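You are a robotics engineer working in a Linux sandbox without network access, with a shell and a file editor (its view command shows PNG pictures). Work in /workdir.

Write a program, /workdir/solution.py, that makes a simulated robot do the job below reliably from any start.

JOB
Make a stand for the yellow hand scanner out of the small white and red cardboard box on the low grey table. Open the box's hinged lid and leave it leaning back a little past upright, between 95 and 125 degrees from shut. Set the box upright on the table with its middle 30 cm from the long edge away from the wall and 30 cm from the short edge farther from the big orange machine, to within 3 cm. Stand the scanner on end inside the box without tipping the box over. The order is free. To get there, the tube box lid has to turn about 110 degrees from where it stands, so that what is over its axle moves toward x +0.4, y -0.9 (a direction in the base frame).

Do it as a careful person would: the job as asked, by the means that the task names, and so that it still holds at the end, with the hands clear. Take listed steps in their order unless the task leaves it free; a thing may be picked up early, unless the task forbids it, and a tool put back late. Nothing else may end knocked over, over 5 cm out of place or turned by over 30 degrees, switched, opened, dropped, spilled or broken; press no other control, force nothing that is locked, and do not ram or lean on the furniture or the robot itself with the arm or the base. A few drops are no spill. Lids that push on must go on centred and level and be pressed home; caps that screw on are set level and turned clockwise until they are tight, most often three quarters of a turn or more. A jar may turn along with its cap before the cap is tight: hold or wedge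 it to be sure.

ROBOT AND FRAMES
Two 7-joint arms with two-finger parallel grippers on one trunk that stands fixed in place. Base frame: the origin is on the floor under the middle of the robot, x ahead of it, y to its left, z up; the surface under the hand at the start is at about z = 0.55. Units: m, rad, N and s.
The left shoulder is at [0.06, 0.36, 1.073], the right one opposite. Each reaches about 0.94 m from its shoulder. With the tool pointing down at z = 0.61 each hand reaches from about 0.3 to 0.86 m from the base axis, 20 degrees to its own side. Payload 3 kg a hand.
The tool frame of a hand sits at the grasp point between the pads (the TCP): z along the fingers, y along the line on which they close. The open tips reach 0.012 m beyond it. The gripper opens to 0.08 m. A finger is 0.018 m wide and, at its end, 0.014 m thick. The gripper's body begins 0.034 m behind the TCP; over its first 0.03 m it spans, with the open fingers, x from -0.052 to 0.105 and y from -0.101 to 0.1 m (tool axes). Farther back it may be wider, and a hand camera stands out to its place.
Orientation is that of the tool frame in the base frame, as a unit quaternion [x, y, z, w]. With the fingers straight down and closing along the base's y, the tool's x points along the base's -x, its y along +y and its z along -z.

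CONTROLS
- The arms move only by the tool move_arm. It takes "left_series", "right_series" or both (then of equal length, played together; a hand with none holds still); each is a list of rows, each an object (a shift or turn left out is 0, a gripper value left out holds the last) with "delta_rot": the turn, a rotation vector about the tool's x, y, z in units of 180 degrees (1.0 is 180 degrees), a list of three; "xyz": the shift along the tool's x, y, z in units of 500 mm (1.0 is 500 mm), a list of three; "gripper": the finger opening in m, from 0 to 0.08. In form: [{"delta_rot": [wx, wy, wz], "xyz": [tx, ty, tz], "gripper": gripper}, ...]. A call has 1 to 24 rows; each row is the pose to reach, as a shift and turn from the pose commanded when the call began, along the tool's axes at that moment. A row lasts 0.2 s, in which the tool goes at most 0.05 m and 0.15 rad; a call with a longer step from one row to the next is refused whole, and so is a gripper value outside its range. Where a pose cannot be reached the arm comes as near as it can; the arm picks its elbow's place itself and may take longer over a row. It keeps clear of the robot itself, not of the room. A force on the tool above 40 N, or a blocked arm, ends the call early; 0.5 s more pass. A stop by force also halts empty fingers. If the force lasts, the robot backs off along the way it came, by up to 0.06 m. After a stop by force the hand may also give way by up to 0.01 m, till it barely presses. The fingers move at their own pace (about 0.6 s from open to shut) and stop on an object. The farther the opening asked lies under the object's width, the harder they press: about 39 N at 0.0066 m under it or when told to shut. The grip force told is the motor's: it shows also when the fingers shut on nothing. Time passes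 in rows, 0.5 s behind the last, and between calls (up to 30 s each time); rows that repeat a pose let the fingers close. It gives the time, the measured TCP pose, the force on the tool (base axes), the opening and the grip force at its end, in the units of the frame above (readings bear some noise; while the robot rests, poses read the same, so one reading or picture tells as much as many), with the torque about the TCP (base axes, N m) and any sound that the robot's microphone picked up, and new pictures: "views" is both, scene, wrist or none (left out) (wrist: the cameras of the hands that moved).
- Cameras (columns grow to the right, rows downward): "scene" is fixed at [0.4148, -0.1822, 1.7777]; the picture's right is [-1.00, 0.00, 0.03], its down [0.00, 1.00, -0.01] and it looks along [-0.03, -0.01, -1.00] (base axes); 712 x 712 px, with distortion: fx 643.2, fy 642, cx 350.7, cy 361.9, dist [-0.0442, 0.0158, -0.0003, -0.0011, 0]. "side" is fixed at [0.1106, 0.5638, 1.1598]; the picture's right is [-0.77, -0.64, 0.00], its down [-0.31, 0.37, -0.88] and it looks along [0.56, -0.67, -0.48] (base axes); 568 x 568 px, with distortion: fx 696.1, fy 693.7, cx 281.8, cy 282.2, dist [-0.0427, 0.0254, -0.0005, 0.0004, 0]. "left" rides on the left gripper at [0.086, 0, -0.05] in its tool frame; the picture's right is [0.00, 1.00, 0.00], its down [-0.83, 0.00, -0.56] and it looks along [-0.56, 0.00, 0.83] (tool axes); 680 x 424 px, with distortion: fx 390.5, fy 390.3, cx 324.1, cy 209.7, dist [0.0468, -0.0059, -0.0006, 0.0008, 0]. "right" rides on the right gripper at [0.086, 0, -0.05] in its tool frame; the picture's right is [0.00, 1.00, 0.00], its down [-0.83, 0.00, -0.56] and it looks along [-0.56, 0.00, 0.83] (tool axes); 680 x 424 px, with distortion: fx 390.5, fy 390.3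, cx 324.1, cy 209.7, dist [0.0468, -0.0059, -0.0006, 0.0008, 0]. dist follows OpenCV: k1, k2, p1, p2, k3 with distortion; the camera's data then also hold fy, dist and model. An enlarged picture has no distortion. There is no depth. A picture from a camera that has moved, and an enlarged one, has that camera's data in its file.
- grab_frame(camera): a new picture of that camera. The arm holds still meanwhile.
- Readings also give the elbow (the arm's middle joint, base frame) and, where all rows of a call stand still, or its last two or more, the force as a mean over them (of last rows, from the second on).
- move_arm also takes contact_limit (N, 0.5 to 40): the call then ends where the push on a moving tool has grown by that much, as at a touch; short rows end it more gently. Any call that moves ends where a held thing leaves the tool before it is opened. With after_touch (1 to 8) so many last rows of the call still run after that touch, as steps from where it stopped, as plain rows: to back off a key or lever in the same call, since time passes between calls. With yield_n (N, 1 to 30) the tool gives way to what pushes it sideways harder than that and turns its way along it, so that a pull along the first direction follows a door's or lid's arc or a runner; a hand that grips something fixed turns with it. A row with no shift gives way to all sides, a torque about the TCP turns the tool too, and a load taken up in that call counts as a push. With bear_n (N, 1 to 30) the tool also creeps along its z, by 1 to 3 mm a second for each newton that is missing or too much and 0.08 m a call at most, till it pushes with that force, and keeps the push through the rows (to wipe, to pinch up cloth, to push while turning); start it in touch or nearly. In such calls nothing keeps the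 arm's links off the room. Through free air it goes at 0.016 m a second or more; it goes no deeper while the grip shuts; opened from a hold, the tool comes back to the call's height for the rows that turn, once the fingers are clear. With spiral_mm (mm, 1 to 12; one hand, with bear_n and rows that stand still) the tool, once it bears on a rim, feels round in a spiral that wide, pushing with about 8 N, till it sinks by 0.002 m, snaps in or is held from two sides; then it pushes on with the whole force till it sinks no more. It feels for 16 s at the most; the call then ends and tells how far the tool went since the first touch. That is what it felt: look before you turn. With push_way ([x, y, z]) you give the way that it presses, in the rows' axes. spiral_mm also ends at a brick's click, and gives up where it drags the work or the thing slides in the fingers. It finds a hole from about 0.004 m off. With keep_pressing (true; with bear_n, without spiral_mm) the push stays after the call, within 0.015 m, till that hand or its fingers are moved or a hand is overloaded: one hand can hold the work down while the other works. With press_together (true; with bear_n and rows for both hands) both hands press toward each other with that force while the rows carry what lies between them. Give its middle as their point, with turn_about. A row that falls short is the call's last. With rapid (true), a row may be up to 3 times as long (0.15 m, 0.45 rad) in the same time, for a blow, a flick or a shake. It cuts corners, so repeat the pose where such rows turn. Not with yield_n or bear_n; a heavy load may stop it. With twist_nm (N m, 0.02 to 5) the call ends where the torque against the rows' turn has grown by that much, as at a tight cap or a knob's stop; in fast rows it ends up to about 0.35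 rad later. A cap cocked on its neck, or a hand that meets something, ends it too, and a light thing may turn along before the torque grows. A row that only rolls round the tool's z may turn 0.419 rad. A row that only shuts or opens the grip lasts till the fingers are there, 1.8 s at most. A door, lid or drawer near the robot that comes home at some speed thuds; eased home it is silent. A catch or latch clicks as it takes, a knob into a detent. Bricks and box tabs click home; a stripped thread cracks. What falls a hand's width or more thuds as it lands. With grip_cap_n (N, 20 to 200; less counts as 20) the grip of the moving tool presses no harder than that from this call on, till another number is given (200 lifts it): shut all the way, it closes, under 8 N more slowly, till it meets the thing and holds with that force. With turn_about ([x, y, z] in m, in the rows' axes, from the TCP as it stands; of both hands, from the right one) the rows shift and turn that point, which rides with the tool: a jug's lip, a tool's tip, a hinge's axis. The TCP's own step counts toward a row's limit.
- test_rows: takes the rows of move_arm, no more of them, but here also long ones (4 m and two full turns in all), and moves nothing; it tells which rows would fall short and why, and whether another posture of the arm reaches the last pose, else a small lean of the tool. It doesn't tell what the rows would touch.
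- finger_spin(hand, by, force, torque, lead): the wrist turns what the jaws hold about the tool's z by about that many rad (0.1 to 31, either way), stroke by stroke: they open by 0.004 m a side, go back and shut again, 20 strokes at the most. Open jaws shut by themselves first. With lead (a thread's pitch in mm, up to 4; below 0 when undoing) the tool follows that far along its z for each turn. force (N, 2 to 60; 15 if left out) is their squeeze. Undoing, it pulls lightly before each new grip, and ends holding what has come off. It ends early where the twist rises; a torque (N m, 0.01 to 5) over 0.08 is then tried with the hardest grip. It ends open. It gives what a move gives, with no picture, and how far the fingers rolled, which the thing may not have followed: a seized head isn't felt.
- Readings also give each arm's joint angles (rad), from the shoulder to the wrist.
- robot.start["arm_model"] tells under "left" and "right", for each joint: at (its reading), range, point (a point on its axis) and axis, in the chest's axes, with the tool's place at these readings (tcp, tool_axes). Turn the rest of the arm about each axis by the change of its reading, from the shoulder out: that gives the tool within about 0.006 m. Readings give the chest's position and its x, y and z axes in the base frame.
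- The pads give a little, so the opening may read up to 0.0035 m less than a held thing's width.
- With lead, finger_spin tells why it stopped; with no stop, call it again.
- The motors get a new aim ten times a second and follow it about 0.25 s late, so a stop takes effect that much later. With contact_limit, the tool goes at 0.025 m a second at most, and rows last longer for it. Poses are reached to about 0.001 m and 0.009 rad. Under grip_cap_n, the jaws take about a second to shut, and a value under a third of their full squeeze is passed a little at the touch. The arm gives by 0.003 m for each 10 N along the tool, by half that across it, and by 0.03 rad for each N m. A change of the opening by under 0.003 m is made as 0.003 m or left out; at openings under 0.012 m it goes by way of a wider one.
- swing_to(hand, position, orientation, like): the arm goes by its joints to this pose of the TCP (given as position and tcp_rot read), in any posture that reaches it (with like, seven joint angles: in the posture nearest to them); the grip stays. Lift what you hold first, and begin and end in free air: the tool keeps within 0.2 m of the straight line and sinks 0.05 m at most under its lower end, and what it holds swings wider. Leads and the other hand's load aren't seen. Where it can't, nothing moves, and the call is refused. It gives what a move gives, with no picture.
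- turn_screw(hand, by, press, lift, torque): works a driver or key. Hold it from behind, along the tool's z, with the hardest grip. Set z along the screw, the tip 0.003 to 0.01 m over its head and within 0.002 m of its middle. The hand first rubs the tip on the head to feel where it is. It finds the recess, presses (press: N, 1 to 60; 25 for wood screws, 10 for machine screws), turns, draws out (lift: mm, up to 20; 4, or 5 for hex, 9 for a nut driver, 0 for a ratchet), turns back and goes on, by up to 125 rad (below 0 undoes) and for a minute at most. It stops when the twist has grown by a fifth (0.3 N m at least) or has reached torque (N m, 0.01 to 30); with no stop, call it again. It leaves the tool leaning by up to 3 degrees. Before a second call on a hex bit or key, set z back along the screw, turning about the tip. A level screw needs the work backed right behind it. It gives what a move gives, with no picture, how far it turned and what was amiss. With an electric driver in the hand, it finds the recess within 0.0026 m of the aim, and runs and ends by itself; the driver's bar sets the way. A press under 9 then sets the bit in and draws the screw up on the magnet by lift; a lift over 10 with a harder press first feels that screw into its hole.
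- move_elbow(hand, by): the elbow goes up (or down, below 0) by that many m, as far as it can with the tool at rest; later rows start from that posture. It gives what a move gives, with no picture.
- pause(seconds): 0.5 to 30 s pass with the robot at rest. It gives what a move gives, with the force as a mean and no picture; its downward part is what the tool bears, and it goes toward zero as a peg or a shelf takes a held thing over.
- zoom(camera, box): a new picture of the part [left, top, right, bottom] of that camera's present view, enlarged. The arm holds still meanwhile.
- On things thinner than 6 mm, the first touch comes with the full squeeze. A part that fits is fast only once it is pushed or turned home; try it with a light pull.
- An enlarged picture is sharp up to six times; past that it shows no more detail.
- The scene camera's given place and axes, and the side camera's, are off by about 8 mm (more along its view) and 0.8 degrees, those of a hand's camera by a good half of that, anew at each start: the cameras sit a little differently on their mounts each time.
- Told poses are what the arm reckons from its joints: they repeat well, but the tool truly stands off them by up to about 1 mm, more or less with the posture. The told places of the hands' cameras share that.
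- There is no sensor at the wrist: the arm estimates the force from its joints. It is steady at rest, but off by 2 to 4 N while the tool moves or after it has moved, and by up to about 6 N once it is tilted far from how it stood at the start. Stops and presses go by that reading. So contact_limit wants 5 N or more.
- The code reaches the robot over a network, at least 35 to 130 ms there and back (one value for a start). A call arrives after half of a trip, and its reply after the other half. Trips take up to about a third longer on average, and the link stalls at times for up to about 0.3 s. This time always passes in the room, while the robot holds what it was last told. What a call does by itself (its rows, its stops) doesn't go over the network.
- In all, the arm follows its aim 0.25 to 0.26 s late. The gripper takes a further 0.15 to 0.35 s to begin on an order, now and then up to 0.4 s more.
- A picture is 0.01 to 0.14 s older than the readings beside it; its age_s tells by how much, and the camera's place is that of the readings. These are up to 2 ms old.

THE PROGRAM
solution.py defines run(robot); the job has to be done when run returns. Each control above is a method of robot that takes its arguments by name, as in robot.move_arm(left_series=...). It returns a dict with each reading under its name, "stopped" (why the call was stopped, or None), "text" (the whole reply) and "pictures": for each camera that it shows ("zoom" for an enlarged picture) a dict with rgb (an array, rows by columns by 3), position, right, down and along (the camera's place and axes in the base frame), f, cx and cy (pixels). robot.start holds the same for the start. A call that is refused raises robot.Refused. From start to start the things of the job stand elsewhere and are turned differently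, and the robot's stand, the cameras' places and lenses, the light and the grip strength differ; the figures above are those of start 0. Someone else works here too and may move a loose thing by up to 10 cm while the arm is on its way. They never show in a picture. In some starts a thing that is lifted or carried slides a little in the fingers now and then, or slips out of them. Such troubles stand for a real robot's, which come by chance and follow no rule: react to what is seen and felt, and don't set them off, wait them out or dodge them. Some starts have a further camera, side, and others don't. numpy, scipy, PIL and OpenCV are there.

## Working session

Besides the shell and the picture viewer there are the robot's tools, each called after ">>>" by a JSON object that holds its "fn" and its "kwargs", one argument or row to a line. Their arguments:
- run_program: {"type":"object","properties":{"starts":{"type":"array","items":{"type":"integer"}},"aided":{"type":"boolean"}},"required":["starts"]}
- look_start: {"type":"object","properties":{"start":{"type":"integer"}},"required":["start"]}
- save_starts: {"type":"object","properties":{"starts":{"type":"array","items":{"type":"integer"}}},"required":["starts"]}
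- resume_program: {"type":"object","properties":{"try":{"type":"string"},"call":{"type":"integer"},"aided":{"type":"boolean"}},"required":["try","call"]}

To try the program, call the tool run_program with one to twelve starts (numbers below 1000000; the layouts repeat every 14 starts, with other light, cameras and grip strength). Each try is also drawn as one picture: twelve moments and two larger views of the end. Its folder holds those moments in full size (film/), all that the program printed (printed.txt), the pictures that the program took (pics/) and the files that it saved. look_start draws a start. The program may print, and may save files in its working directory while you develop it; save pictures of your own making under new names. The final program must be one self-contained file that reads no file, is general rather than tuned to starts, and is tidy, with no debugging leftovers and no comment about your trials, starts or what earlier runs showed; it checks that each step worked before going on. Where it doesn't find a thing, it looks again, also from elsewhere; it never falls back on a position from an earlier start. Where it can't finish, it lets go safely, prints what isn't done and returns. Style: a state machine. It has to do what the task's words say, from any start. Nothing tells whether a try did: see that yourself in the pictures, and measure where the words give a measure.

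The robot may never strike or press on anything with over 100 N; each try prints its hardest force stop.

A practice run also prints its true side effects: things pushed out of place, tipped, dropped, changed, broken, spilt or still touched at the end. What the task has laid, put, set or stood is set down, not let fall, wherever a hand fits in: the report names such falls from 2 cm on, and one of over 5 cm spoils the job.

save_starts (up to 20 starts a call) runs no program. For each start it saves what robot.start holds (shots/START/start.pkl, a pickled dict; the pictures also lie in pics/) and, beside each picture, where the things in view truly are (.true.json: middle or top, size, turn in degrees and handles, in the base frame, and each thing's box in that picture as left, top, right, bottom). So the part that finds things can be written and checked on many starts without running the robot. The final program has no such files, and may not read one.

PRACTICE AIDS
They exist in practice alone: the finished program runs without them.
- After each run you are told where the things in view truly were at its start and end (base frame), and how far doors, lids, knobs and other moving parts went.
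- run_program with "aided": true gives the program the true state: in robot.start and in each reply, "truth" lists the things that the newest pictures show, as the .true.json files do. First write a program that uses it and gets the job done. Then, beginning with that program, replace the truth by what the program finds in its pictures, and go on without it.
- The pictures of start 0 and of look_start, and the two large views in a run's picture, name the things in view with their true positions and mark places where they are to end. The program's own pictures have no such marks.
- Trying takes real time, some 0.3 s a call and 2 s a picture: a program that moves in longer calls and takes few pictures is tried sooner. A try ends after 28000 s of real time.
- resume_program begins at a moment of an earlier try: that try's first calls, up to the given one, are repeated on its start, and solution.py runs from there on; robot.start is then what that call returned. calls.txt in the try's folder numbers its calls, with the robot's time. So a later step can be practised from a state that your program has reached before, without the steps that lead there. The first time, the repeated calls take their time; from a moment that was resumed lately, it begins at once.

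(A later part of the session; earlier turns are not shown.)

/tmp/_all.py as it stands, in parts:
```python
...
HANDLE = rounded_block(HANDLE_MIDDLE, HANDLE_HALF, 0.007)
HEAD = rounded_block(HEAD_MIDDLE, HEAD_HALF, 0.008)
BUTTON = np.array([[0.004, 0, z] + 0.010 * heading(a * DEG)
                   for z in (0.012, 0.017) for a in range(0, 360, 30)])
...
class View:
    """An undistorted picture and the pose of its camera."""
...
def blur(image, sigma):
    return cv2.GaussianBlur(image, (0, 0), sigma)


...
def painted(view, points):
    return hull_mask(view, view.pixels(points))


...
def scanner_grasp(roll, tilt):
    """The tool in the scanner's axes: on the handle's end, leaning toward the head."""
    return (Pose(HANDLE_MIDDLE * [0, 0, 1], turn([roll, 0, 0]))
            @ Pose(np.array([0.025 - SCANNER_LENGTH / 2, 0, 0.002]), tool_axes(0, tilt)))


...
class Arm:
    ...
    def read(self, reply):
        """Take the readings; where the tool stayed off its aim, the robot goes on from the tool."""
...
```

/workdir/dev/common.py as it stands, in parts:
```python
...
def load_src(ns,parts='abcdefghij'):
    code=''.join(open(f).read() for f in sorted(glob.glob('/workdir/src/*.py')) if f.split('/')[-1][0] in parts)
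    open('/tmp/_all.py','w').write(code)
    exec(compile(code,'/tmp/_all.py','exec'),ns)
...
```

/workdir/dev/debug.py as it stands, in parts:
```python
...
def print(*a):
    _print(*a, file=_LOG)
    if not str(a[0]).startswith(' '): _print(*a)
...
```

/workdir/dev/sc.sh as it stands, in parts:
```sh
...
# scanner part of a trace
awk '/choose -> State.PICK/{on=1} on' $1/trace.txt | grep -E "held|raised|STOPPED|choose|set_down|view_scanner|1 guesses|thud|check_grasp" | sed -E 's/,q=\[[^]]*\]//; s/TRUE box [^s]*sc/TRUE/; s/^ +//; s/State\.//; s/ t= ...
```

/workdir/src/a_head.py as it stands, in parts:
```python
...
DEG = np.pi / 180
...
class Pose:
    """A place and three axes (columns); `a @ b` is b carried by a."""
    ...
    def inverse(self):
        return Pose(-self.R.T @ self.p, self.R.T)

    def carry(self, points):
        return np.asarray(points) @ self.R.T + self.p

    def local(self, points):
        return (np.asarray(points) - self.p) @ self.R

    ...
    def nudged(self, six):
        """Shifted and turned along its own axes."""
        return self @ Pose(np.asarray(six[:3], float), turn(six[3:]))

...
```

View /workdir/runs/013_start18/film.png

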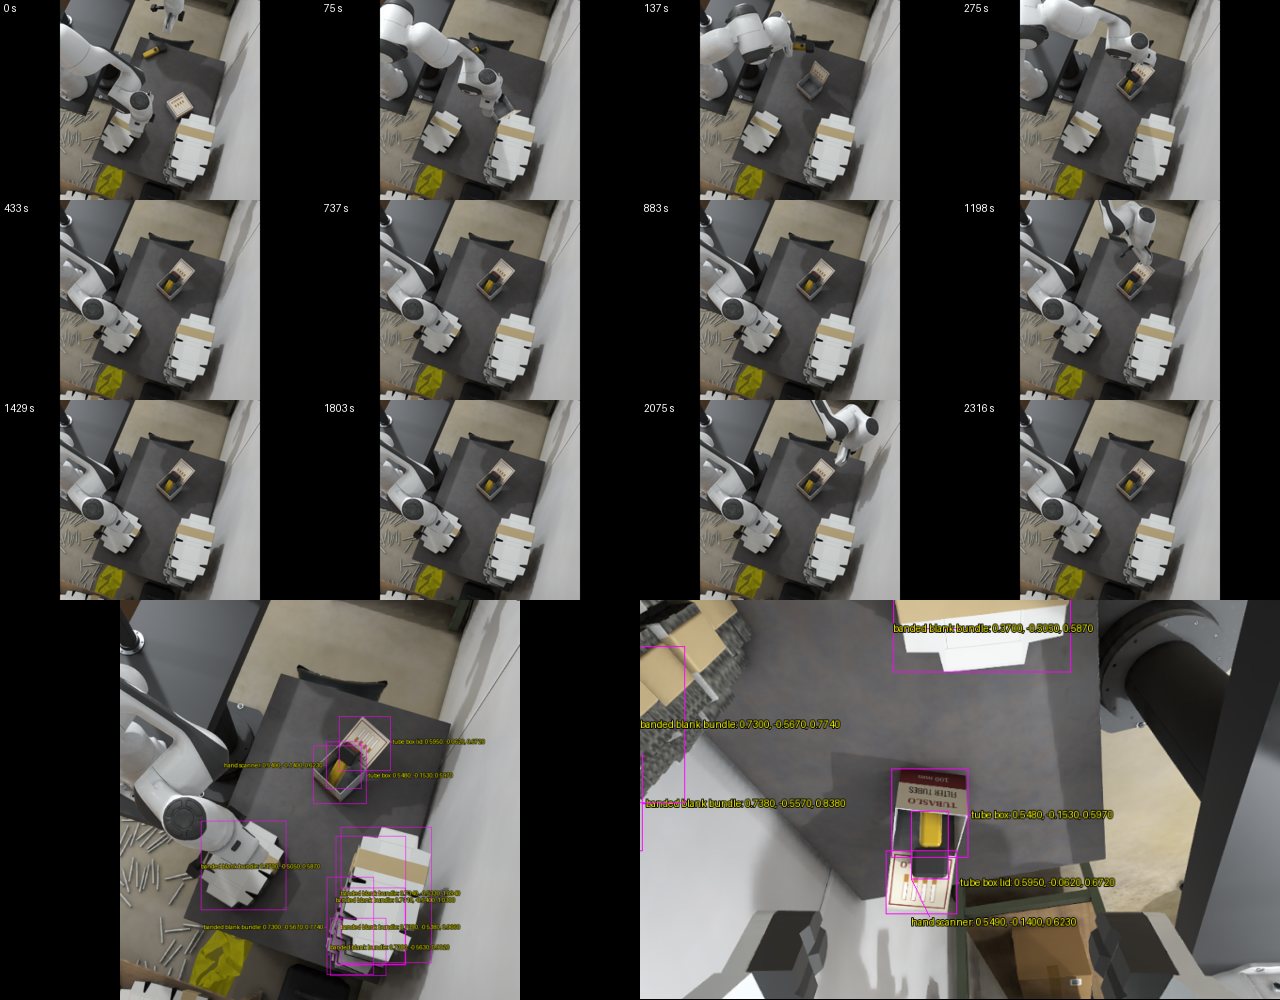

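```bash
cd /workdir && cat dev/t_v.py dev/common.py; python3 dev/t_v.py 013_start18 86 94 124 133 2>&1 | tail -5; sed -n 1,400p runs/013_start20/trace.txt | grep -E "raised|STOPPED|likeness|-> False|open_lid ->|move_box ->|choose ->|thud|drag|spot_box" | sed -E 's/,q=\[[^]]*\]//; s/ sc \[.*//; s/^ +//; s/State\.//; s/ t=[0-9.]+//' | cut -c1-170
```

```text
import sys, pickle, numpy as np, cv2
sys.path.insert(0,'dev')
from common import *
load_src(globals())
run, calls = sys.argv[1], [int(c) for c in sys.argv[2:]]
V = pickle.load(open(f'runs/{run}/views.pkl','rb'))
ims=[]
for n, cam, pic, T, arms in V:
    if n in calls:
        im = np.ascontiguousarray(np.asarray(pic['rgb'])[..., ::-1]).copy()
        if im.shape[:2]!=(424,680):
            s=424/im.shape[0]; im=cv2.resize(im,None,fx=s,fy=s); im=np.pad(im,((0,0),(0,680-im.shape[1]),(0,0)))
        cv2.putText(im, f'{n} {cam}', (5,20), 0, 0.7, (0,255,0), 2); ims.append(im)
while len(ims)%2: ims.append(ims[0]*0)
cv2.imwrite('view/v.png', np.vstack([np.hstack(ims[k:k+2]) for k in range(0,len(ims),2)]))
import pickle,json,glob,time,sys
import numpy as np
from PIL import Image
np.set_printoptions(precision=4,suppress=True,linewidth=200)
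def load_src(ns,parts='abcdefghij'):
    code=''.join(open(f).read() for f in sorted(glob.glob('/workdir/src/*.py')) if f.split('/')[-1][0] in parts)
    open('/tmp/_all.py','w').write(code)
    exec(compile(code,'/tmp/_all.py','exec'),ns)
def truth_of(i):
    th={}
    for k in (i%14,i%14+14,i%14+28,i%14+42,i):
        for f in sorted(glob.glob(f'/workdir/shots/{k}/pics/*.true.json')):
            for t in json.load(open(f))['things']: th[t['name']]=t
    return th
def start_of(i): return pickle.load(open(f'/workdir/shots/{i}/start.pkl','rb'))
def pic_of(path):
    p={k:np.array(v) if isinstance(v,list) else v for k,v in json.load(open(path[:-4]+'.json')).items()}
    p['rgb']=np.array(Image.open(path).convert('RGB')); return p
[3] choose -> INSPECT Plan(0.98,right,['[ 0.6473 -0.0845  0.55  ]', '5.236', '0.000']) (1.8s)
[6] spot_box -> True m=0.94 Box(0.6070,-0.2285,f=-106.3,lid=0.0) TRUE box [0.609, -0.227, 0.597] f=-106 tilt 0 lid -0.0
[9] spot_box -> True m=0.96 Box(0.6062,-0.2277,f=-106.1,lid=0.0) TRUE box [0.609, -0.227, 0.597] f=-106 tilt 0 lid -0.0
[12] spot_box -> True m=0.95 Box(0.6087,-0.2232,f=-106.1,lid=0.0) TRUE box [0.609, -0.227, 0.597] f=-106 tilt 0 lid -0.0
[21] spot_box -> True m=0.98 Box(0.6094,-0.2279,f=-106.0,lid=0.0) TRUE box [0.609, -0.227, 0.597] f=-106 tilt 0 lid -0.0
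[22] choose -> OPEN_LID Plan(1.21,right,['0.698', 'False']) (0.4s)
likeness 0.991
likeness 0.955
[33] open_lid -> INSPECT  (16.8s)
[39] spot_box -> True m=0.97 Box(0.6112,-0.2148,f=-105.9,lid=108.5) TRUE box [0.612, -0.215, 0.597] f=-106 tilt 0 lid 111.2
[40] choose -> MOVE_BOX Plan(1.14,right,['[ 0.5994 -0.0545  0.55  ]', '-0.080', '((0.012, -0.05475), 0)', '0.010']) (36.1s)
likeness 0.981
likeness 0.858
call 51 move_arm STOPPED stopped in row 2 (right hand): the force on the tool changed by as much as was asked; the commanded pose now lies on the row's line, as far along
[53] move_box -> INSPECT  (21.9s)
[59] spot_box -> True m=0.97 Box(0.5971,-0.0608,f=-110.4,lid=109.8) TRUE box [0.598, -0.061, 0.597] f=-111 tilt 0 lid 112.2
[60] choose -> PICK_SCANNER Plan(0.85,right,['Pose([-0.055  0.    -0.001],x=[0.927 0.    0.375],z=[ 0.37  0.   -0.93])']) (1.9s)
[64] pick_scanner raised the scanner has been moved
[71] spot_box -> True m=0.97 Box(0.5972,-0.0608,f=-110.4,lid=109.6) TRUE box [0.598, -0.061, 0.597] f=-111 tilt 0 lid 112.2
[72] choose -> PICK_SCANNER Plan(0.65,right,['Pose([-0.055  0.    -0.001],x=[0.848 0.    0.53 ],z=[ 0.53  0.   -0.85])']) (3.6s)
likeness 0.942
likeness 0.840
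call 92 move_arm STOPPED stopped in row 15 (right hand): the force on the tool changed by as much as was asked; the commanded pose now lies on the row's line, as far alon
[107] spot_box -> True m=0.97 Box(0.5992,-0.0521,f=-113.2,lid=152.8) TRUE box [0.6, -0.052, 0.597] f=-112 tilt 0 lid 150.0
[112] choose -> INSPECT Plan(0.45,left,['-0.698', 'False']) (4.3s)
[119] spot_box -> True m=0.93 Box(0.5997,-0.0604,f=-111.8,lid=155.2) TRUE box [0.6, -0.052, 0.597] f=-112 tilt 0 lid 150.0
[122] spot_box -> True m=0.95 Box(0.5973,-0.0600,f=-112.5,lid=156.8) TRUE box [0.6, -0.052, 0.597] f=-112 tilt 0 lid 150.0
[125] spot_box -> True m=0.91 Box(0.5913,-0.0563,f=-113.8,lid=155.0) TRUE box [0.6, -0.052, 0.597] f=-112 tilt 0 lid 150.0
[142] spot_box -> True m=0.96 Box(0.5927,-0.0484,f=-115.6,lid=151.4) TRUE box [0.6, -0.052, 0.597] f=-112 tilt 0 lid 150.0
[143] choose -> OPEN_LID Plan(0.21,left,['-0.698', 'True']) (0.1s)
likeness 0.975
likeness 0.976
[152] open_lid -> INSPECT  (12.4s)
[169] spot_box -> True m=0.96 Box(0.5935,-0.0486,f=-115.1,lid=103.9) TRUE box [0.6, -0.052, 0.597] f=-112 tilt 0 lid 104.3
[174] choose -> INSPECT Plan(1.77,right,['Pose([-0.055 -0.002 -0.003],x=[ 0.707 -0.707  0.   ],z=[ 0.71  0.71 -0.  ])']) (7.1s)
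[185] spot_box -> True m=0.96 Box(0.5992,-0.0511,f=-112.1,lid=102.5) TRUE box [0.6, -0.052, 0.597] f=-112 tilt 0 lid 104.3
[186] choose -> PICK_SCANNER Plan(1.42,right,['Pose([-0.055 -0.002 -0.003],x=[ 0.848 -0.53   0.   ],z=[ 0.53  0.85 -0.  ])']) (0.8s)
likeness 0.967
likeness 0.764
likeness 0.785
call 210 move_arm STOPPED stopped in row 13 (right hand): the force on the tool changed by as much as was asked; the commanded pose now lies on the row's line, as far alo
[225] spot_box -> True m=0.96 Box(0.6007,-0.0506,f=-114.2,lid=102.5) TRUE box [0.601, -0.051, 0.597] f=-114 tilt 0 lid 104.5
[226] choose -> CLEAR_HANDS Plan(1.42,right,['Pose([-0.055 -0.002 -0.003],x=[ 0.848 -0.53   0.   ],z=[ 0.53  0.85 -0.  ])']) (0.0s)
likeness 0.979
```

View /workdir/view/v.png

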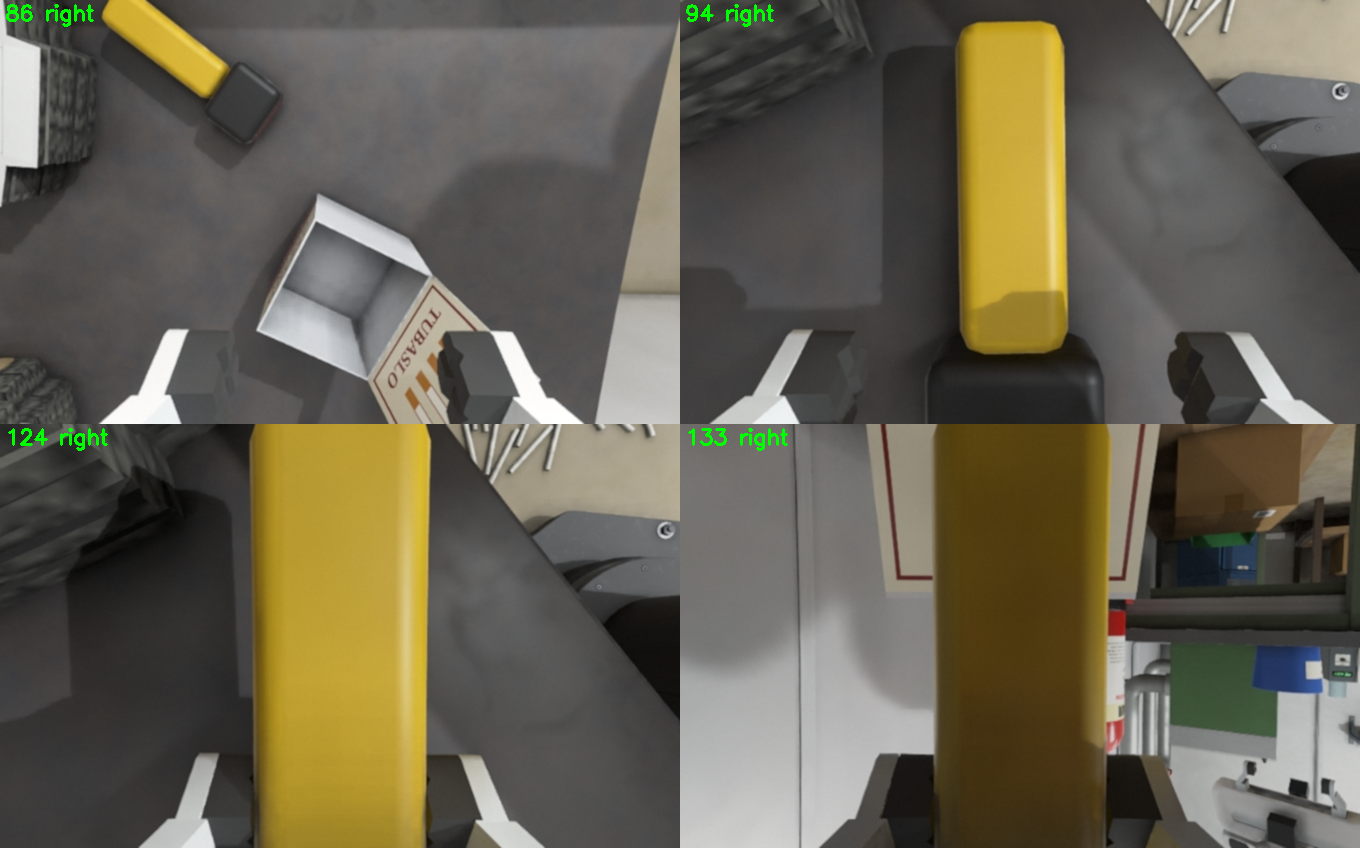

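```bash
cd /workdir && awk '/\[72 t=/{on=1} on' runs/013_start20/trace.txt | head -24 | sed -E 's/,q=\[[^]]*\]//; s/^ +//; s/State\.//' | cut -c1-300; grep -n -E "^ *(8[0-9]|9[0-5])[ :.]" runs/013_start20/calls.txt | cut -c1-200
```

```text
[72 t=125.7] inspect -> CHOOSE  (5.5s)
[72 t=125.7] choose -> PICK_SCANNER Plan(0.65,right,['Pose([-0.055  0.    -0.001],x=[0.848 0.    0.53 ],z=[ 0.53  0.   -0.85])']) (3.6s)
best_scanner 1 views, 1 guesses: 1.001 Pose([ 0.4024 -0.0443  0.568 ],x=[-0.24  -0.971  0.   ],z=[0. 0. 1.])
best_scanner 1 views, 4 guesses: 0.977 Pose([ 0.4031 -0.0445  0.6058],x=[-0.236 -0.972 -0.   ],z=[-0.  0.  1.])
find_held_scanner 0.98 dp [-0.1 -0.9 -2.5] pitch 0.0 true dp [-0.8 -0.2 -0.4] nominal tilt 0
[80 t=140.4] check_grasp -> 0.000 grasp p=[-0.055  0.    -0.001] tilt=32.0 w=0.0359 Pose([ 0.404  -0.0448  0.6084],x=[-0.236 -0.972 -0.   ],z=[-0.  0.  1.]) TRUE box [0.598, -0.061, 0.597] f=-111 tilt 0 lid 112.2 sc [0.404, -0.044, 0.608] yaw -104.0 tilt 0 (0.6s)
[80 t=140.4] pick_scanner -> STAND_SCANNER  (9.6s)
likeness 0.942
best_scanner 1 views, 4 guesses: 0.720 Pose([ 0.5754 -0.118   0.7444],x=[-0.003  0.001 -1.   ],z=[-0.35 -0.94  0.  ])
find_held_scanner 0.72 dp [  3.1  -0.6 -11.5] pitch 0.0 true dp [ -0.5   1.3 -33.6] nominal tilt 90
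[86 t=147.6] check_grasp -> 0.012 grasp p=[-0.0581  0.0006  0.0105] tilt=32.0 w=0.0361 Pose([ 0.5754 -0.118   0.7444],x=[-0.003  0.001 -1.   ],z=[-0.35 -0.94  0.  ]) TRUE box [0.598, -0.061, 0.597] f=-111 tilt 0 lid 112.2 sc [0.585, -0.098, 0.748] yaw 68.0 tilt 118 (1.0s)
likeness 0.840
best_scanner 1 views, 4 guesses: 0.742 Pose([ 0.5959 -0.0587  0.7472],x=[-0.004 -0.001 -1.   ],z=[-0.35 -0.94  0.  ])
find_held_scanner 0.74 dp [ 0.3 -1.4 -4.4] pitch 0.0 true dp [ -3.6   1.6 -22.3] nominal tilt 90
[89 t=149.1] check_grasp -> 0.000 grasp p=[-0.0581  0.0006  0.0105] tilt=32.0 w=0.0361 Pose([ 0.5957 -0.0633  0.7475],x=[-0.004 -0.001 -1.   ],z=[-0.35 -0.94  0.  ]) TRUE box [0.598, -0.061, 0.597] f=-111 tilt 0 lid 113.7 sc [0.605, -0.043, 0.751] yaw 68.0 tilt 118 (0.8s)
call 92 move_arm STOPPED stopped in row 15 (right hand): the force on the tool changed by as much as was asked; the commanded pose now lies on the row's line, as far along as the tool got
[94 t=161.5] set_down -> None Pose([ 0.5961 -0.0635  0.6283],x=[-0.002  0.002 -1.   ],z=[-0.35 -0.94 -0.  ]) (6.9s)
[94 t=161.5] stand_scanner -> INSPECT  (22.7s)
best_scanner 1 views, 16 guesses: 0.836 Pose([ 0.5786 -0.0343  0.568 ],x=[0.917 0.4   0.   ],z=[ 0. -0. -1.])
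best_scanner 1 views, 16 guesses: 0.800 Pose([ 0.6391 -0.0582  0.58  ],x=[-0.451  0.892  0.   ],z=[0.89 0.45 0.  ])
best_scanner 2 views, 16 guesses: 0.933 Pose([ 0.5926 -0.0661  0.6229],x=[ 0.251  0.625 -0.739],z=[-0.81 -0.28 -0.51])
[104 t=172.9] view_scanner -> None Pose([ 0.5926 -0.0661  0.6229],x=[ 0.251  0.625 -0.739],z=[-0.81 -0.28 -0.51]) TRUE box [0.6, -0.052, 0.597] f=-112 tilt 0 lid 150.0 sc [0.596, -0.067, 0.623] yaw 68.0 tilt 133 (11.5s)
[107 t=176.7] spot_box -> True m=0.97 Box(0.5992,-0.0521,f=-113.2,lid=152.8) TRUE box [0.6, -0.052, 0.597] f=-112 tilt 0 lid 150.0 sc [0.596, -0.067, 0.623] yaw 68.0 tilt 133 (0.4s)
[108 t=176.7] inspect -> CHOOSE  (16.1s)
80:80 140.4 s grab_frame
81:81 143.1 s swing_to
82:82 144.5 s swing_to
83:83 146.0 s swing_to
84:84 147.6 s swing_to
85:85 147.6 s grab_frame
86:86 147.7 s grab_frame
87:87 149.1 s move_arm
88:88 149.2 s grab_frame
89:89 149.3 s grab_frame
90:90 150.1 s move_arm
91:91 154.1 s move_arm
92:92 157.6 s move_arm
93:93 158.7 s move_arm
94:94 161.5 s move_arm
95:95 162.9 s swing_to
```

```bash
cd /workdir && cat dev/t_g2.py; cat > dev/data.py <<'EOF'
import sys, pickle, re, glob, os, numpy as np, cv2
def held_set():
    out=[]
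    for d in sorted(glob.glob('/workdir/runs/0*')):
        f=d+'/trace.txt'
        if not os.path.exists(f): f=d+'/printed.txt'
        if not os.path.exists(d+'/views.pkl'): continue
        V={v[0]:v for v in pickle.load(open(d+'/views.pkl','rb'))}
        for line in open(f):
            m=re.match(r'\s+\[(\d+) t=[^\]]*\] check_grasp -> .*?tilt=([-\d.]+)',line)
            if m and int(m[1]) in V: out.append((os.path.basename(d),int(m[1]),float(m[2]),V[int(m[1])]))
    return out
if __name__=='__main__':
    S=held_set(); print(len(S))
    pickle.dump(S,open('/tmp/held.pkl','wb'))
    ims=[]
    for name,n,tilt,(n_,cam,pic,T,arms) in S:
        s=T.get('hand scanner')
        if not s or 60<s['tilt']<130:
            im=cv2.resize(np.ascontiguousarray(pic['rgb'][...,::-1]),None,fx=0.3,fy=0.3,interpolation=cv2.INTER_AREA)
            cv2.putText(im,f"{name[1:3]}.{name[9:]}:{n} {s and s['tilt']}",(2,12),0,0.4,(0,255,0),1); ims.append(im)
    print(len(ims))
    while len(ims)%8: ims.append(ims[0]*0)
    cv2.imwrite('/workdir/view/v.png',np.vstack([np.hstack(ims[k:k+8]) for k in range(0,len(ims),8)]))
EOF
python3 dev/data.py
```

```text
import sys, pickle, re, os, numpy as np, cv2
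sys.path.insert(0,'dev')
from common import *
load_src(globals())
for run in sys.argv[1:]:
    f=f'{run}/trace.txt'; txt=open(f if os.path.exists(f) else f'{run}/printed.txt').read()
    calls={}
    for line in txt.split('\n'):
        m=re.search(r'PICK_SCANNER Plan.*x=\[ *[-\d.]+ +[-\d.]+ +([-\d.]+)',line)
        if m: tilt=np.arcsin(float(m[1]))
        m=re.search(r'\[(\d+) t=[\d.]+\] check_grasp',line)
        if m: calls[int(m[1])]=tilt
    out=[]
    for k, cam, pic, T, arms in pickle.load(open(f'{run}/views.pkl','rb')):
        if k not in calls: continue
        hand,p,R,mount=[a for a in arms if a[0]==cam][0]
        v=View(pic,mount); tool=Pose(p,R); sc=tool@scanner_grasp(0,calls[k]).inverse()
        est,m=find_held_scanner(v,sc); d=sc.local(est.p)-sc.local(T['hand scanner']['centre'])
        out.append('%.2f(%.0f,%.0f,%.0f)'%(m,*d*1000))
    print(run[5:],*out)
97
62
```

View /workdir/view/v.png

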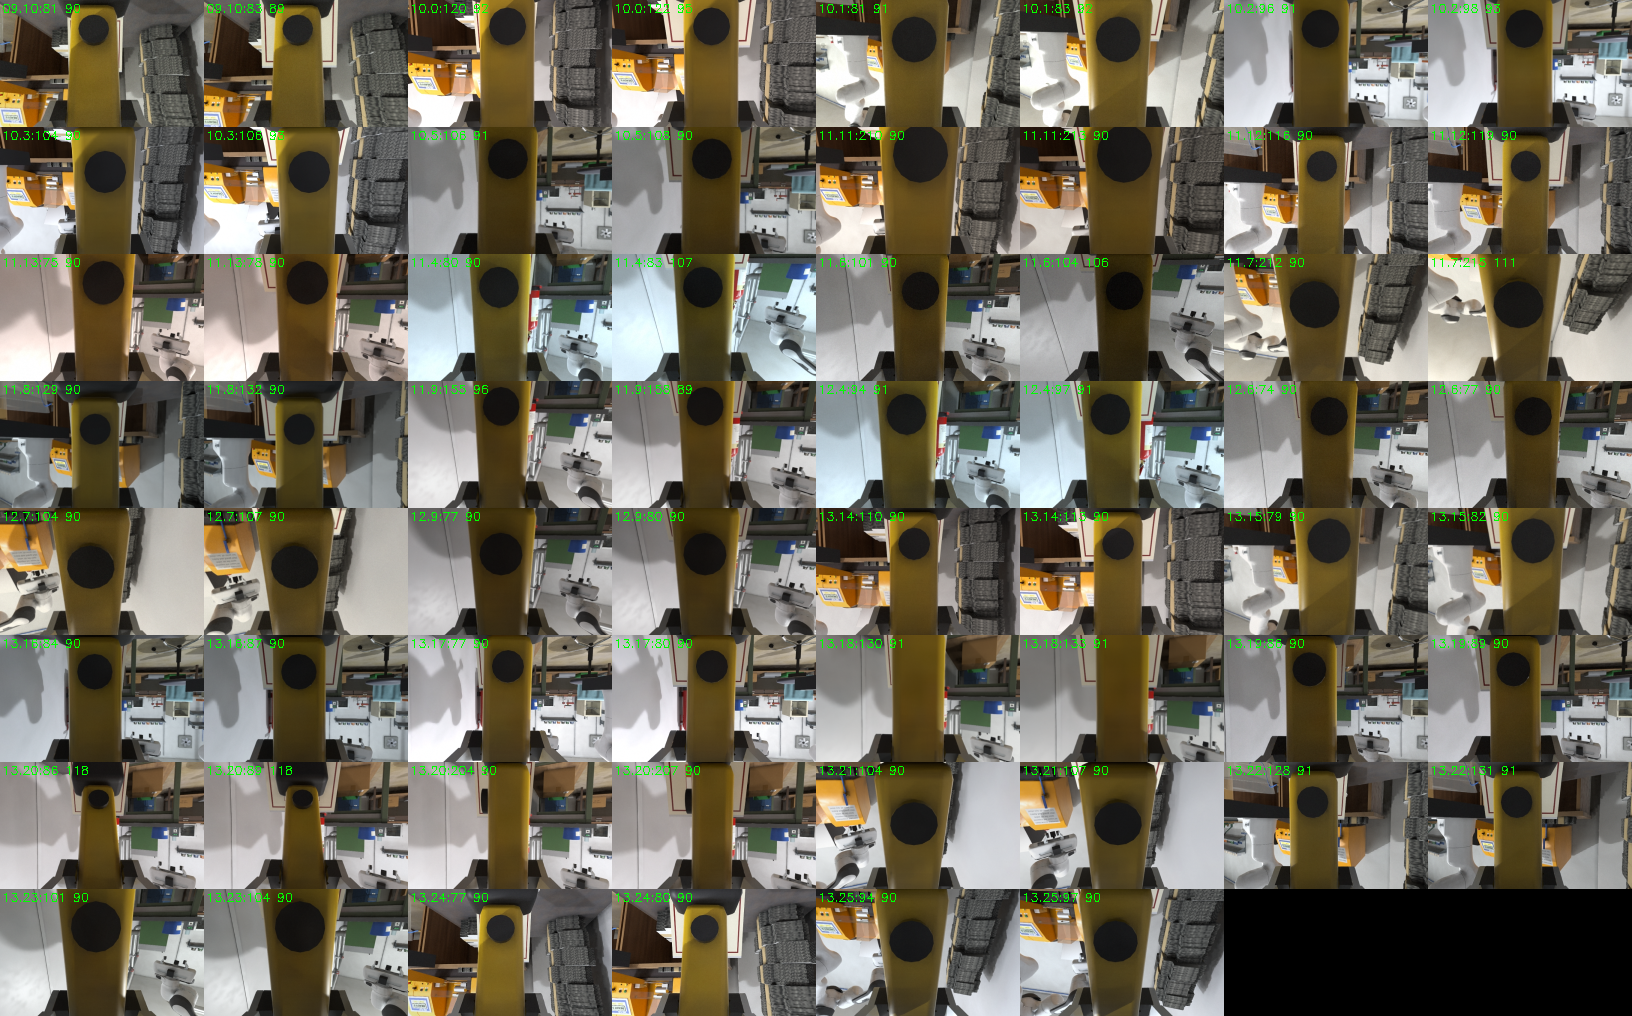

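```bash
cd /workdir && cat > dev/t_h.py <<'EOF'
import sys, pickle, re, os, time, numpy as np, cv2
sys.path.insert(0,'dev')
from common import *
load_src(globals())
S=pickle.load(open('/tmp/held.pkl','rb'))

def yellowness(view):
    red, green, blue = np.moveaxis(blur(view.rgb, 0.7), 2, 0)
    return (green - blue) / (green + blue + 12) * (red > 0.95 * green) * (red < 1.7 * green)

def handle_shape(view, scanner):
    handle = painted(view, scanner.carry(HANDLE))
    eye = scanner.local(view.pose.p)
    if eye[2] > BUTTON[:, 2].min(): handle &= ~painted(view, scanner.carry(BUTTON))
    if eye[0] > HEAD[:, 0].min(): handle &= ~painted(view, scanner.carry(HEAD))
    return handle

GATE=float(sys.argv[1]); 
def find_held(view, tool, grasp):
    yellow = yellowness(view) > 0.21
    hue = np.log(blur(view.rgb,1.5)[...,0]+5)-np.log(blur(view.rgb,1.5)[...,1]+5)
    own = yellow & handle_shape(view, tool @ grasp.inverse())
    votes = np.where(yellow & (hue < np.median(hue[own]) + GATE), 1, -1).astype(np.int8)
    def pose(x): return tool.nudged([*x[:3], 0, x[3], 0]) @ grasp.inverse()
    def score(x): return votes[handle_shape(view, pose(x))].sum(dtype=int)
    x = max((np.array([a,0,b,t]) for a,b,t in product((-0.012,0,0.012),(-0.012,0,0.012,0.024),np.arange(-60,41,10)*DEG)), key=score)
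    steps=np.array([0.004,0.001,0.004,4*DEG])
    moves=np.array(list(product((0,-1,1),repeat=4)))
    for k in range(7):
        cand=x+moves*steps; cand=cand[np.abs(cand[:,1])<0.0031]
        n=max(cand,key=score)
        if np.all(n==x) or k%2: steps=steps/2
        x=n
    shape=handle_shape(view,pose(x))
    return x,pose(x),(votes[shape]>0).mean(), votes
ims=[]
for name,n,tilt,(n_,cam,pic,T,arms) in S:
    hand,p,R,mount=[a for a in arms if a[0]==cam][0]
    if 'hand scanner' not in T: continue
    v=View(pic,mount); tool=Pose(p,R)
    tr=T['hand scanner']
    tilt=min((32,45,22,15,8),key=lambda t:abs(t-tilt))
    t0=time.time()
    roll={('013_start18'):np.pi if n>100 else 0,'013_start20':-np.pi/2 if n>150 else 0}.get(name,0)
    g=scanner_grasp(roll,tilt*DEG)
    x,est,m,votes=find_held(v,tool,g)
    nom=tool@g.inverse()
    print(name,n,tilt,'est',np.round(x[:3]*1000,1),'%.1f'%(x[3]/DEG),'m %.2f'%m,'err',np.round(1000*(est.local(tr['centre']))),'nomerr',np.round(1000*(nom.local(tr['centre']))),'%.1fs'%(time.time()-t0),flush=True)
EOF
python3 dev/t_h.py 0.12 > /tmp/h12.txt & python3 dev/t_h.py 1.0 > /tmp/h100.txt; wait; cat /tmp/h12.txt
```

```text
009_start10 74 45 est [-0.5  0.5  3. ] 0.5 m 0.99 err [-1.  1.  2.] nomerr [0. 0. 0.] 0.2s
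009_start10 81 45 est [-0.5  0.5  3.5] 0.0 m 0.99 err [-2.  0.  4.] nomerr [ 0. -0.  1.] 0.2s
009_start10 83 45 est [0.  0.8 3.5] 0.0 m 0.98 err [-3.  0.  3.] nomerr [-0. -0.  0.] 0.2s
010_start0 113 32 est [ 0.2 -0.3  0.5] 1.3 m 0.99 err [ 1. -0. -1.] nomerr [ 1. -0. -0.] 0.2s
010_start0 120 32 est [ 0.  -0.6  4.2] 3.7 m 0.98 err [-0. -1.  1.] nomerr [ 2. -0.  1.] 0.2s
010_start0 122 32 est [-0.2 -0.6  4.2] 3.8 m 0.98 err [ 0. -1.  0.] nomerr [2. 0. 0.] 0.2s
010_start1 74 22 est [-0.5  0.   3. ] 1.0 m 0.98 err [-1.  1.  2.] nomerr [-1.  1. -0.] 0.2s
010_start1 81 22 est [0.  0.2 4. ] 2.5 m 0.96 err [-2.  1.  2.] nomerr [-0.  0.  1.] 0.2s
010_start1 83 15 est [0.5 0.9 5. ] -4.5 m 0.95 err [-2.  1.  3.] nomerr [-0. -0. -6.] 0.2s
010_start2 89 32 est [0.  0.1 3.5] 1.0 m 0.98 err [-1.  1.  2.] nomerr [1. 1. 0.] 0.2s
010_start2 96 32 est [-2.   0.5  6. ] 2.5 m 0.96 err [-1.  0.  3.] nomerr [-0. -0. -1.] 0.2s
010_start2 98 32 est [-2.   0.1  7. ] 3.5 m 0.96 err [-2. -0.  3.] nomerr [ 0. -0. -1.] 0.2s
010_start3 97 22 est [-1.   0.8  2. ] -1.0 m 0.98 err [-0.  1.  3.] nomerr [-0. -0.  0.] 0.2s
010_start3 104 22 est [-0.5  1.4  5.5] 3.0 m 0.95 err [-2.  1.  2.] nomerr [-1. -0. -0.] 0.2s
010_start3 106 15 est [-1.5  0.8  4.5] -5.5 m 0.94 err [-1.  1.  3.] nomerr [-1.  0. -7.] 0.2s
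010_start5 98 32 est [-1.  -0.1  2.5] 0.0 m 0.98 err [-1. -1.  3.] nomerr [-1. -1.  0.] 0.2s
010_start5 106 32 est [-2.5 -0.2  5.5] 1.5 m 0.96 err [-1. -0.  4.] nomerr [-1. -0. -0.] 0.2s
010_start5 108 32 est [-2.5 -0.2  6.5] 2.0 m 0.96 err [-2. -1.  5.] nomerr [-1. -1.  0.] 0.2s
011_start11 141 15 est [ 0.1 -0.1  1.1] 1.9 m 0.97 err [ 2. -0. -2.] nomerr [ 2. -0. -1.] 0.2s
011_start11 145 15 est [ 0.5 -0.2  1. ] 1.5 m 0.97 err [ 1. -1. -1.] nomerr [ 2. -0. -1.] 0.2s
011_start11 204 22 est [-0.5 -0.8  3. ] 2.0 m 0.97 err [ 1. -1.  1.] nomerr [ 1. -1.  0.] 0.2s
011_start11 210 22 est [ 1.  -0.8  6. ] 4.5 m 0.96 err [-2. -1.  1.] nomerr [ 1. -0.  0.] 0.2s
011_start11 213 22 est [ 0.5 -0.8  5.5] 3.5 m 0.96 err [-2. -1.  2.] nomerr [ 1. -0.  0.] 0.2s
011_start12 110 32 est [-2.  -0.9  4.5] 5.5 m 0.97 err [ 1. -2.  0.] nomerr [ 1. -1.  1.] 0.2s
011_start12 116 32 est [-1.5 -1.8  4.5] 2.5 m 0.97 err [ 0. -3.  2.] nomerr [ 1. -1.  0.] 0.2s
011_start12 119 32 est [-1.  -1.8  3. ] 2.0 m 0.97 err [ 1. -3.  1.] nomerr [ 1. -1.  0.] 0.2s
011_start13 67 22 est [0.  0.4 3.5] 2.5 m 0.99 err [-0. -0.  1.] nomerr [ 1. -1. -0.] 0.2s
011_start13 75 22 est [-0.8  1.1  4.5] 1.7 m 0.94 err [-0. -0.  2.] nomerr [ 1. -1. -1.] 0.2s
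011_start13 78 22 est [-0.5  0.8  5.5] 3.5 m 0.95 err [-1.  1.  2.] nomerr [ 1.  0. -0.] 0.2s
011_start4 72 22 est [ 0.  -0.1  2.5] 0.0 m 0.96 err [-1.  0.  2.] nomerr [ 0.  0. -0.] 0.2s
011_start4 80 8 est [-1.  -0.1  7.5] -10.5 m 0.93 err [-2. -0.  3.] nomerr [ -2.  -0. -14.] 0.2s
011_start4 83 8 est [ 0.  -0.8 16. ] -1.5 m 0.93 err [-4. -1.  2.] nomerr [ -2.  -1. -15.] 0.2s
011_start6 95 22 est [-0.5  0.6  2.5] 0.0 m 0.97 err [-1.  2.  3.] nomerr [-1.  1.  0.] 0.2s
011_start6 101 8 est [-2.   1.2 13.5] -3.5 m 0.96 err [-3.  2.  3.] nomerr [ -3.   1. -13.] 0.2s
011_start6 104 8 est [-2.3  0.9  6.8] -11.8 m 0.95 err [-1.  2.  6.] nomerr [ -3.   2. -12.] 0.2s
011_start7 127 8 est [-3.8 -1.2 19.2] 1.0 m 0.98 err [ 5. -1. -1.] nomerr [  3.   0. -20.] 0.2s
011_start7 206 8 est [-1. -1.  0.] 2.0 m 0.98 err [ 5. -1. -2.] nomerr [4. 0. 0.] 0.2s
011_start7 212 8 est [ 0.  -1.4  4. ] 5.5 m 0.94 err [ 3. -1. -2.] nomerr [4. 1. 0.] 0.2s
011_start7 215 8 est [ 0.  -1.   4.5] 6.5 m 0.92 err [ 3. -1. -2.] nomerr [ 4. -0.  1.] 0.2s
011_start8 123 32 est [-1.   0.8  5. ] 4.0 m 0.97 err [-2.  1.  1.] nomerr [-1.  0. -0.] 0.2s
011_start8 129 32 est [-1.5  0.4  6.5] 3.0 m 0.96 err [-2.  0.  4.] nomerr [ 0. -0.  0.] 0.2s
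011_start8 132 32 est [-2.   0.4  6. ] 3.0 m 0.96 err [-2.  1.  3.] nomerr [-1.  0. -0.] 0.2s
011_start9 147 15 est [ 0.5 -1.1  0.5] 1.5 m 0.97 err [ 3. -2. -1.] nomerr [ 3. -1.  0.] 0.2s
011_start9 155 22 est [ 0.5 -2.1 15. ] 6.5 m 0.96 err [ 2. -1.  1.] nomerr [ 7.  1. -6.] 0.2s
011_start9 158 22 est [ 1. -1. 13.] 6.0 m 0.95 err [ 2. -1.  1.] nomerr [ 7. -0. -5.] 0.2s
012_start4 86 22 est [ 0.5 -0.9  3. ] 1.0 m 0.96 err [-2.  1.  2.] nomerr [-0.  1.  0.] 0.2s
012_start4 94 22 est [-0.2 -0.9 14.8] 12.0 m 0.94 err [-4. -1.  3.] nomerr [-1. -0. -1.] 0.2s
012_start4 97 22 est [ 0.  -1.  13.5] 11.5 m 0.94 err [-4. -1.  1.] nomerr [-0.  0. -1.] 0.2s
012_start6 68 22 est [-1.   1.1  4.5] 2.5 m 0.98 err [-1.  0.  2.] nomerr [-1. -1. -0.] 0.2s
012_start6 74 22 est [-1.5  1.4 10. ] 7.5 m 0.94 err [-2.  1.  2.] nomerr [-0.  0. -1.] 0.2s
012_start6 77 22 est [-2.5  1.6  7. ] 3.0 m 0.94 err [-0.  2.  4.] nomerr [-0. -0. -0.] 0.2s
012_start7 98 8 est [-4.5 -1.4 -1. ] 1.5 m 0.98 err [ 3. -1. -2.] nomerr [-1. -0.  0.] 0.2s
012_start7 104 8 est [-3.5 -1.8  2. ] 3.5 m 0.96 err [ 3. -2. -1.] nomerr [-0. -0. -0.] 0.3s
012_start7 107 8 est [-3.5 -1.8  1.5] 3.5 m 0.95 err [ 3. -2. -2.] nomerr [-1.  0. -0.] 0.2s
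012_start9 70 15 est [-1.   0.6  3.5] 2.5 m 0.98 err [-1.  0.  1.] nomerr [-1. -1. -0.] 0.2s
012_start9 77 15 est [-1.5  1.  11.5] 9.5 m 0.92 err [-2.  1.  3.] nomerr [-1. -0.  0.] 0.2s
012_start9 80 15 est [-1.   0.5 14.5] 12.5 m 0.92 err [-2.  1.  2.] nomerr [-1.  1. -1.] 0.2s
013_start14 104 32 est [-4. -3.  3.] 4.0 m 0.96 err [ 2. -4.  1.] nomerr [-1. -1. -0.] 0.2s
013_start14 110 32 est [-3.5 -3.   1.5] 1.5 m 0.97 err [ 1. -4.  2.] nomerr [-1. -1.  0.] 0.2s
013_start14 113 32 est [-4.  -3.   4.5] 2.5 m 0.97 err [ 0. -4.  3.] nomerr [-1. -1. -0.] 0.2s
013_start15 74 22 est [ 0.  -1.1  2.5] 1.0 m 0.98 err [-1. -1.  2.] nomerr [-1.  0.  0.] 0.2s
013_start15 79 22 est [ 1.  -1.2  5. ] 3.0 m 0.94 err [-3. -1.  2.] nomerr [-0.  0.  0.] 0.2s
013_start15 82 22 est [ 0.5 -0.9  5.5] 3.0 m 0.95 err [-3. -1.  2.] nomerr [-1. -0.  0.] 0.2s
013_start16 79 32 est [ 0.  -0.4  2.5] 1.5 m 0.97 err [-2. -0. -0.] nomerr [-1.  0. -1.] 0.2s
013_start16 84 32 est [-2.  -0.1  5.2] 1.8 m 0.96 err [-0. -0.  4.] nomerr [ 1. -0. -0.] 0.2s
013_start16 87 32 est [-1.5  0.1  4. ] 0.5 m 0.96 err [-1.  0.  3.] nomerr [-0.  0. -0.] 0.2s
013_start17 71 32 est [-1.  -0.6  3.5] 0.0 m 0.98 err [-2. -2.  3.] nomerr [-1. -1. -1.] 0.2s
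013_start17 77 32 est [-3.3  0.1 11.5] 7.0 m 0.95 err [-2. -0.  5.] nomerr [ 1. -1. -0.] 0.2s
013_start17 80 32 est [-3.5  0.5  9.5] 4.0 m 0.94 err [-2. -0.  6.] nomerr [-1. -1. -0.] 0.2s
013_start18 72 22 est [-0.5 -0.5  0. ] -0.5 m 0.98 err [-0.  0.  1.] nomerr [-1.  1.  1.] 0.2s
013_start18 124 32 est [7.8 0.2 8.8] 1.0 m 0.99 err [-60.   0.  -2.] nomerr [-48.   0.   1.] 0.2s
013_start18 130 32 est [ 9.5  0.9 14.5] 3.5 m 0.99 err [-64.  -1.  -6.] nomerr [-48.   0.   2.] 0.2s
013_start18 133 32 est [ 9.5  0.5 14. ] 3.5 m 0.99 err [-64.  -0.  -5.] nomerr [-49.   0.   2.] 0.2s
013_start19 78 32 est [1.  0.2 2. ] 1.5 m 0.98 err [-2.  1. -0.] nomerr [-0.  1.  0.] 0.2s
013_start19 86 32 est [-1.  1.  4.] 1.0 m 0.96 err [-1.  2.  3.] nomerr [1. 1. 0.] 0.2s
013_start19 89 32 est [-1.   0.9  4.2] 0.8 m 0.97 err [-1.  1.  3.] nomerr [ 0.  0. -0.] 0.2s
013_start20 80 32 est [-2.   0.9  3. ] 1.0 m 0.98 err [-1.  1.  2.] nomerr [-1. -0. -0.] 0.2s
013_start20 86 32 est [-3.   0.  17.5] -27.0 m 0.98 err [-5.  1.  6.] nomerr [ -1.   1. -34.] 0.2s
013_start20 89 32 est [-3.   0.4 17.5] -27.5 m 0.97 err [-5.  1.  7.] nomerr [ -0.   1. -34.] 0.2s
013_start20 196 32 est [-3.   1.4  8.5] 4.5 m 0.99 err [-1.  5. -6.] nomerr [ 0.  0. -5.] 0.2s
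013_start20 204 32 est [-4.   1.2  9. ] 5.0 m 0.98 err [-1.  5. -7.] nomerr [ 0. -0. -6.] 0.2s
013_start20 207 32 est [-4.2  1.1  9.8] 5.0 m 0.98 err [-1.  6. -7.] nomerr [-0.  0. -6.] 0.2s
013_start21 98 8 est [-5.  -1.  -0.5] 2.0 m 0.97 err [ 4. -2. -2.] nomerr [-1. -1.  0.] 0.2s
013_start21 104 8 est [-4.5 -1.1  2. ] 3.5 m 0.94 err [ 3. -1. -3.] nomerr [-1. -0. -2.] 0.3s
013_start21 107 8 est [-5.5 -1.4  2.8] 4.0 m 0.94 err [ 3. -1. -2.] nomerr [-2.  0. -2.] 0.2s
013_start22 122 32 est [-1.5  3.   9.5] 5.5 m 0.96 err [-1.  4.  3.] nomerr [ 2.  1. -1.] 0.2s
013_start22 128 32 est [-0.2  2.4  5.8] 1.8 m 0.96 err [-2.  4.  0.] nomerr [ 1.  1. -3.] 0.2s
013_start22 131 32 est [-1.   2.4  6. ] 1.0 m 0.97 err [-2.  3.  2.] nomerr [ 0.  1. -3.] 0.2s
013_start23 93 15 est [-0.5 -0.1  3. ] 1.0 m 0.97 err [-2.  1.  2.] nomerr [-2.  1.  0.] 0.2s
013_start23 101 15 est [0.  0.8 7. ] 5.5 m 0.91 err [-2.  1.  2.] nomerr [-1. -0. -0.] 0.2s
013_start23 104 15 est [0.  0.5 9.5] 7.0 m 0.92 err [-3.  0.  2.] nomerr [-1. -0. -0.] 0.2s
013_start24 71 45 est [-3.3 -0.4  3.3] 1.8 m 0.99 err [ 0. -1.  2.] nomerr [ 0. -1. -1.] 0.2s
013_start24 77 45 est [-2.  -0.8  3. ] -0.5 m 0.98 err [-1. -1.  3.] nomerr [-0. -0. -1.] 0.2s
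013_start24 80 45 est [-2.5 -0.6  3. ] 0.0 m 0.98 err [-1. -1.  3.] nomerr [-1. -0. -1.] 0.2s
013_start25 88 8 est [-0.5 -1.1  4.5] 2.5 m 0.97 err [ 1. -2.  1.] nomerr [ 1. -1. -1.] 0.2s
013_start25 94 8 est [ 0.5 -0.5  9. ] 6.0 m 0.90 err [ 0. -1.  3.] nomerr [ 1. -1.  0.] 0.2s
013_start25 97 8 est [ 1.  -1.2 11.5] 8.0 m 0.89 err [-1. -1.  3.] nomerr [ 1.  0. -1.] 0.3s
```

```bash
cd /workdir && cat > dev/t_h2.py <<'EOF'
import sys; sys.argv=['x','0.12']
src=open('dev/t_h.py').read().split('ims=[]')[0]; exec(src)
ims=[]
for name,n,tilt,(n_,cam,pic,T,arms) in S:
    if (name,n) not in [('012_start4',94),('012_start9',80),('013_start17',77),('013_start25',97)]: continue
    hand,p,R,mount=[a for a in arms if a[0]==cam][0]
    v=View(pic,mount); tool=Pose(p,R)
    tilt=min((32,45,22,15,8),key=lambda t:abs(t-tilt)); g=scanner_grasp(0,tilt*DEG)
    x,est,m,votes=find_held(v,tool,g)
    im=np.ascontiguousarray((255*(v.rgb/255)**0.6).astype(np.uint8)[...,::-1])
    for mask,c in ((votes>0,(255,0,0)),(handle_shape(v,tool@g.inverse()),(0,255,0))):
        cs,_=cv2.findContours(mask.astype(np.uint8),cv2.RETR_LIST,cv2.CHAIN_APPROX_NONE); cv2.drawContours(im,cs,-1,c,1)
    ims.append(im[:,150:530])
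cv2.imwrite('view/v.png',cv2.resize(np.hstack(ims),None,fx=1.1,fy=1.1))
EOF
python3 dev/t_h2.py
```

```text
(no output)
```

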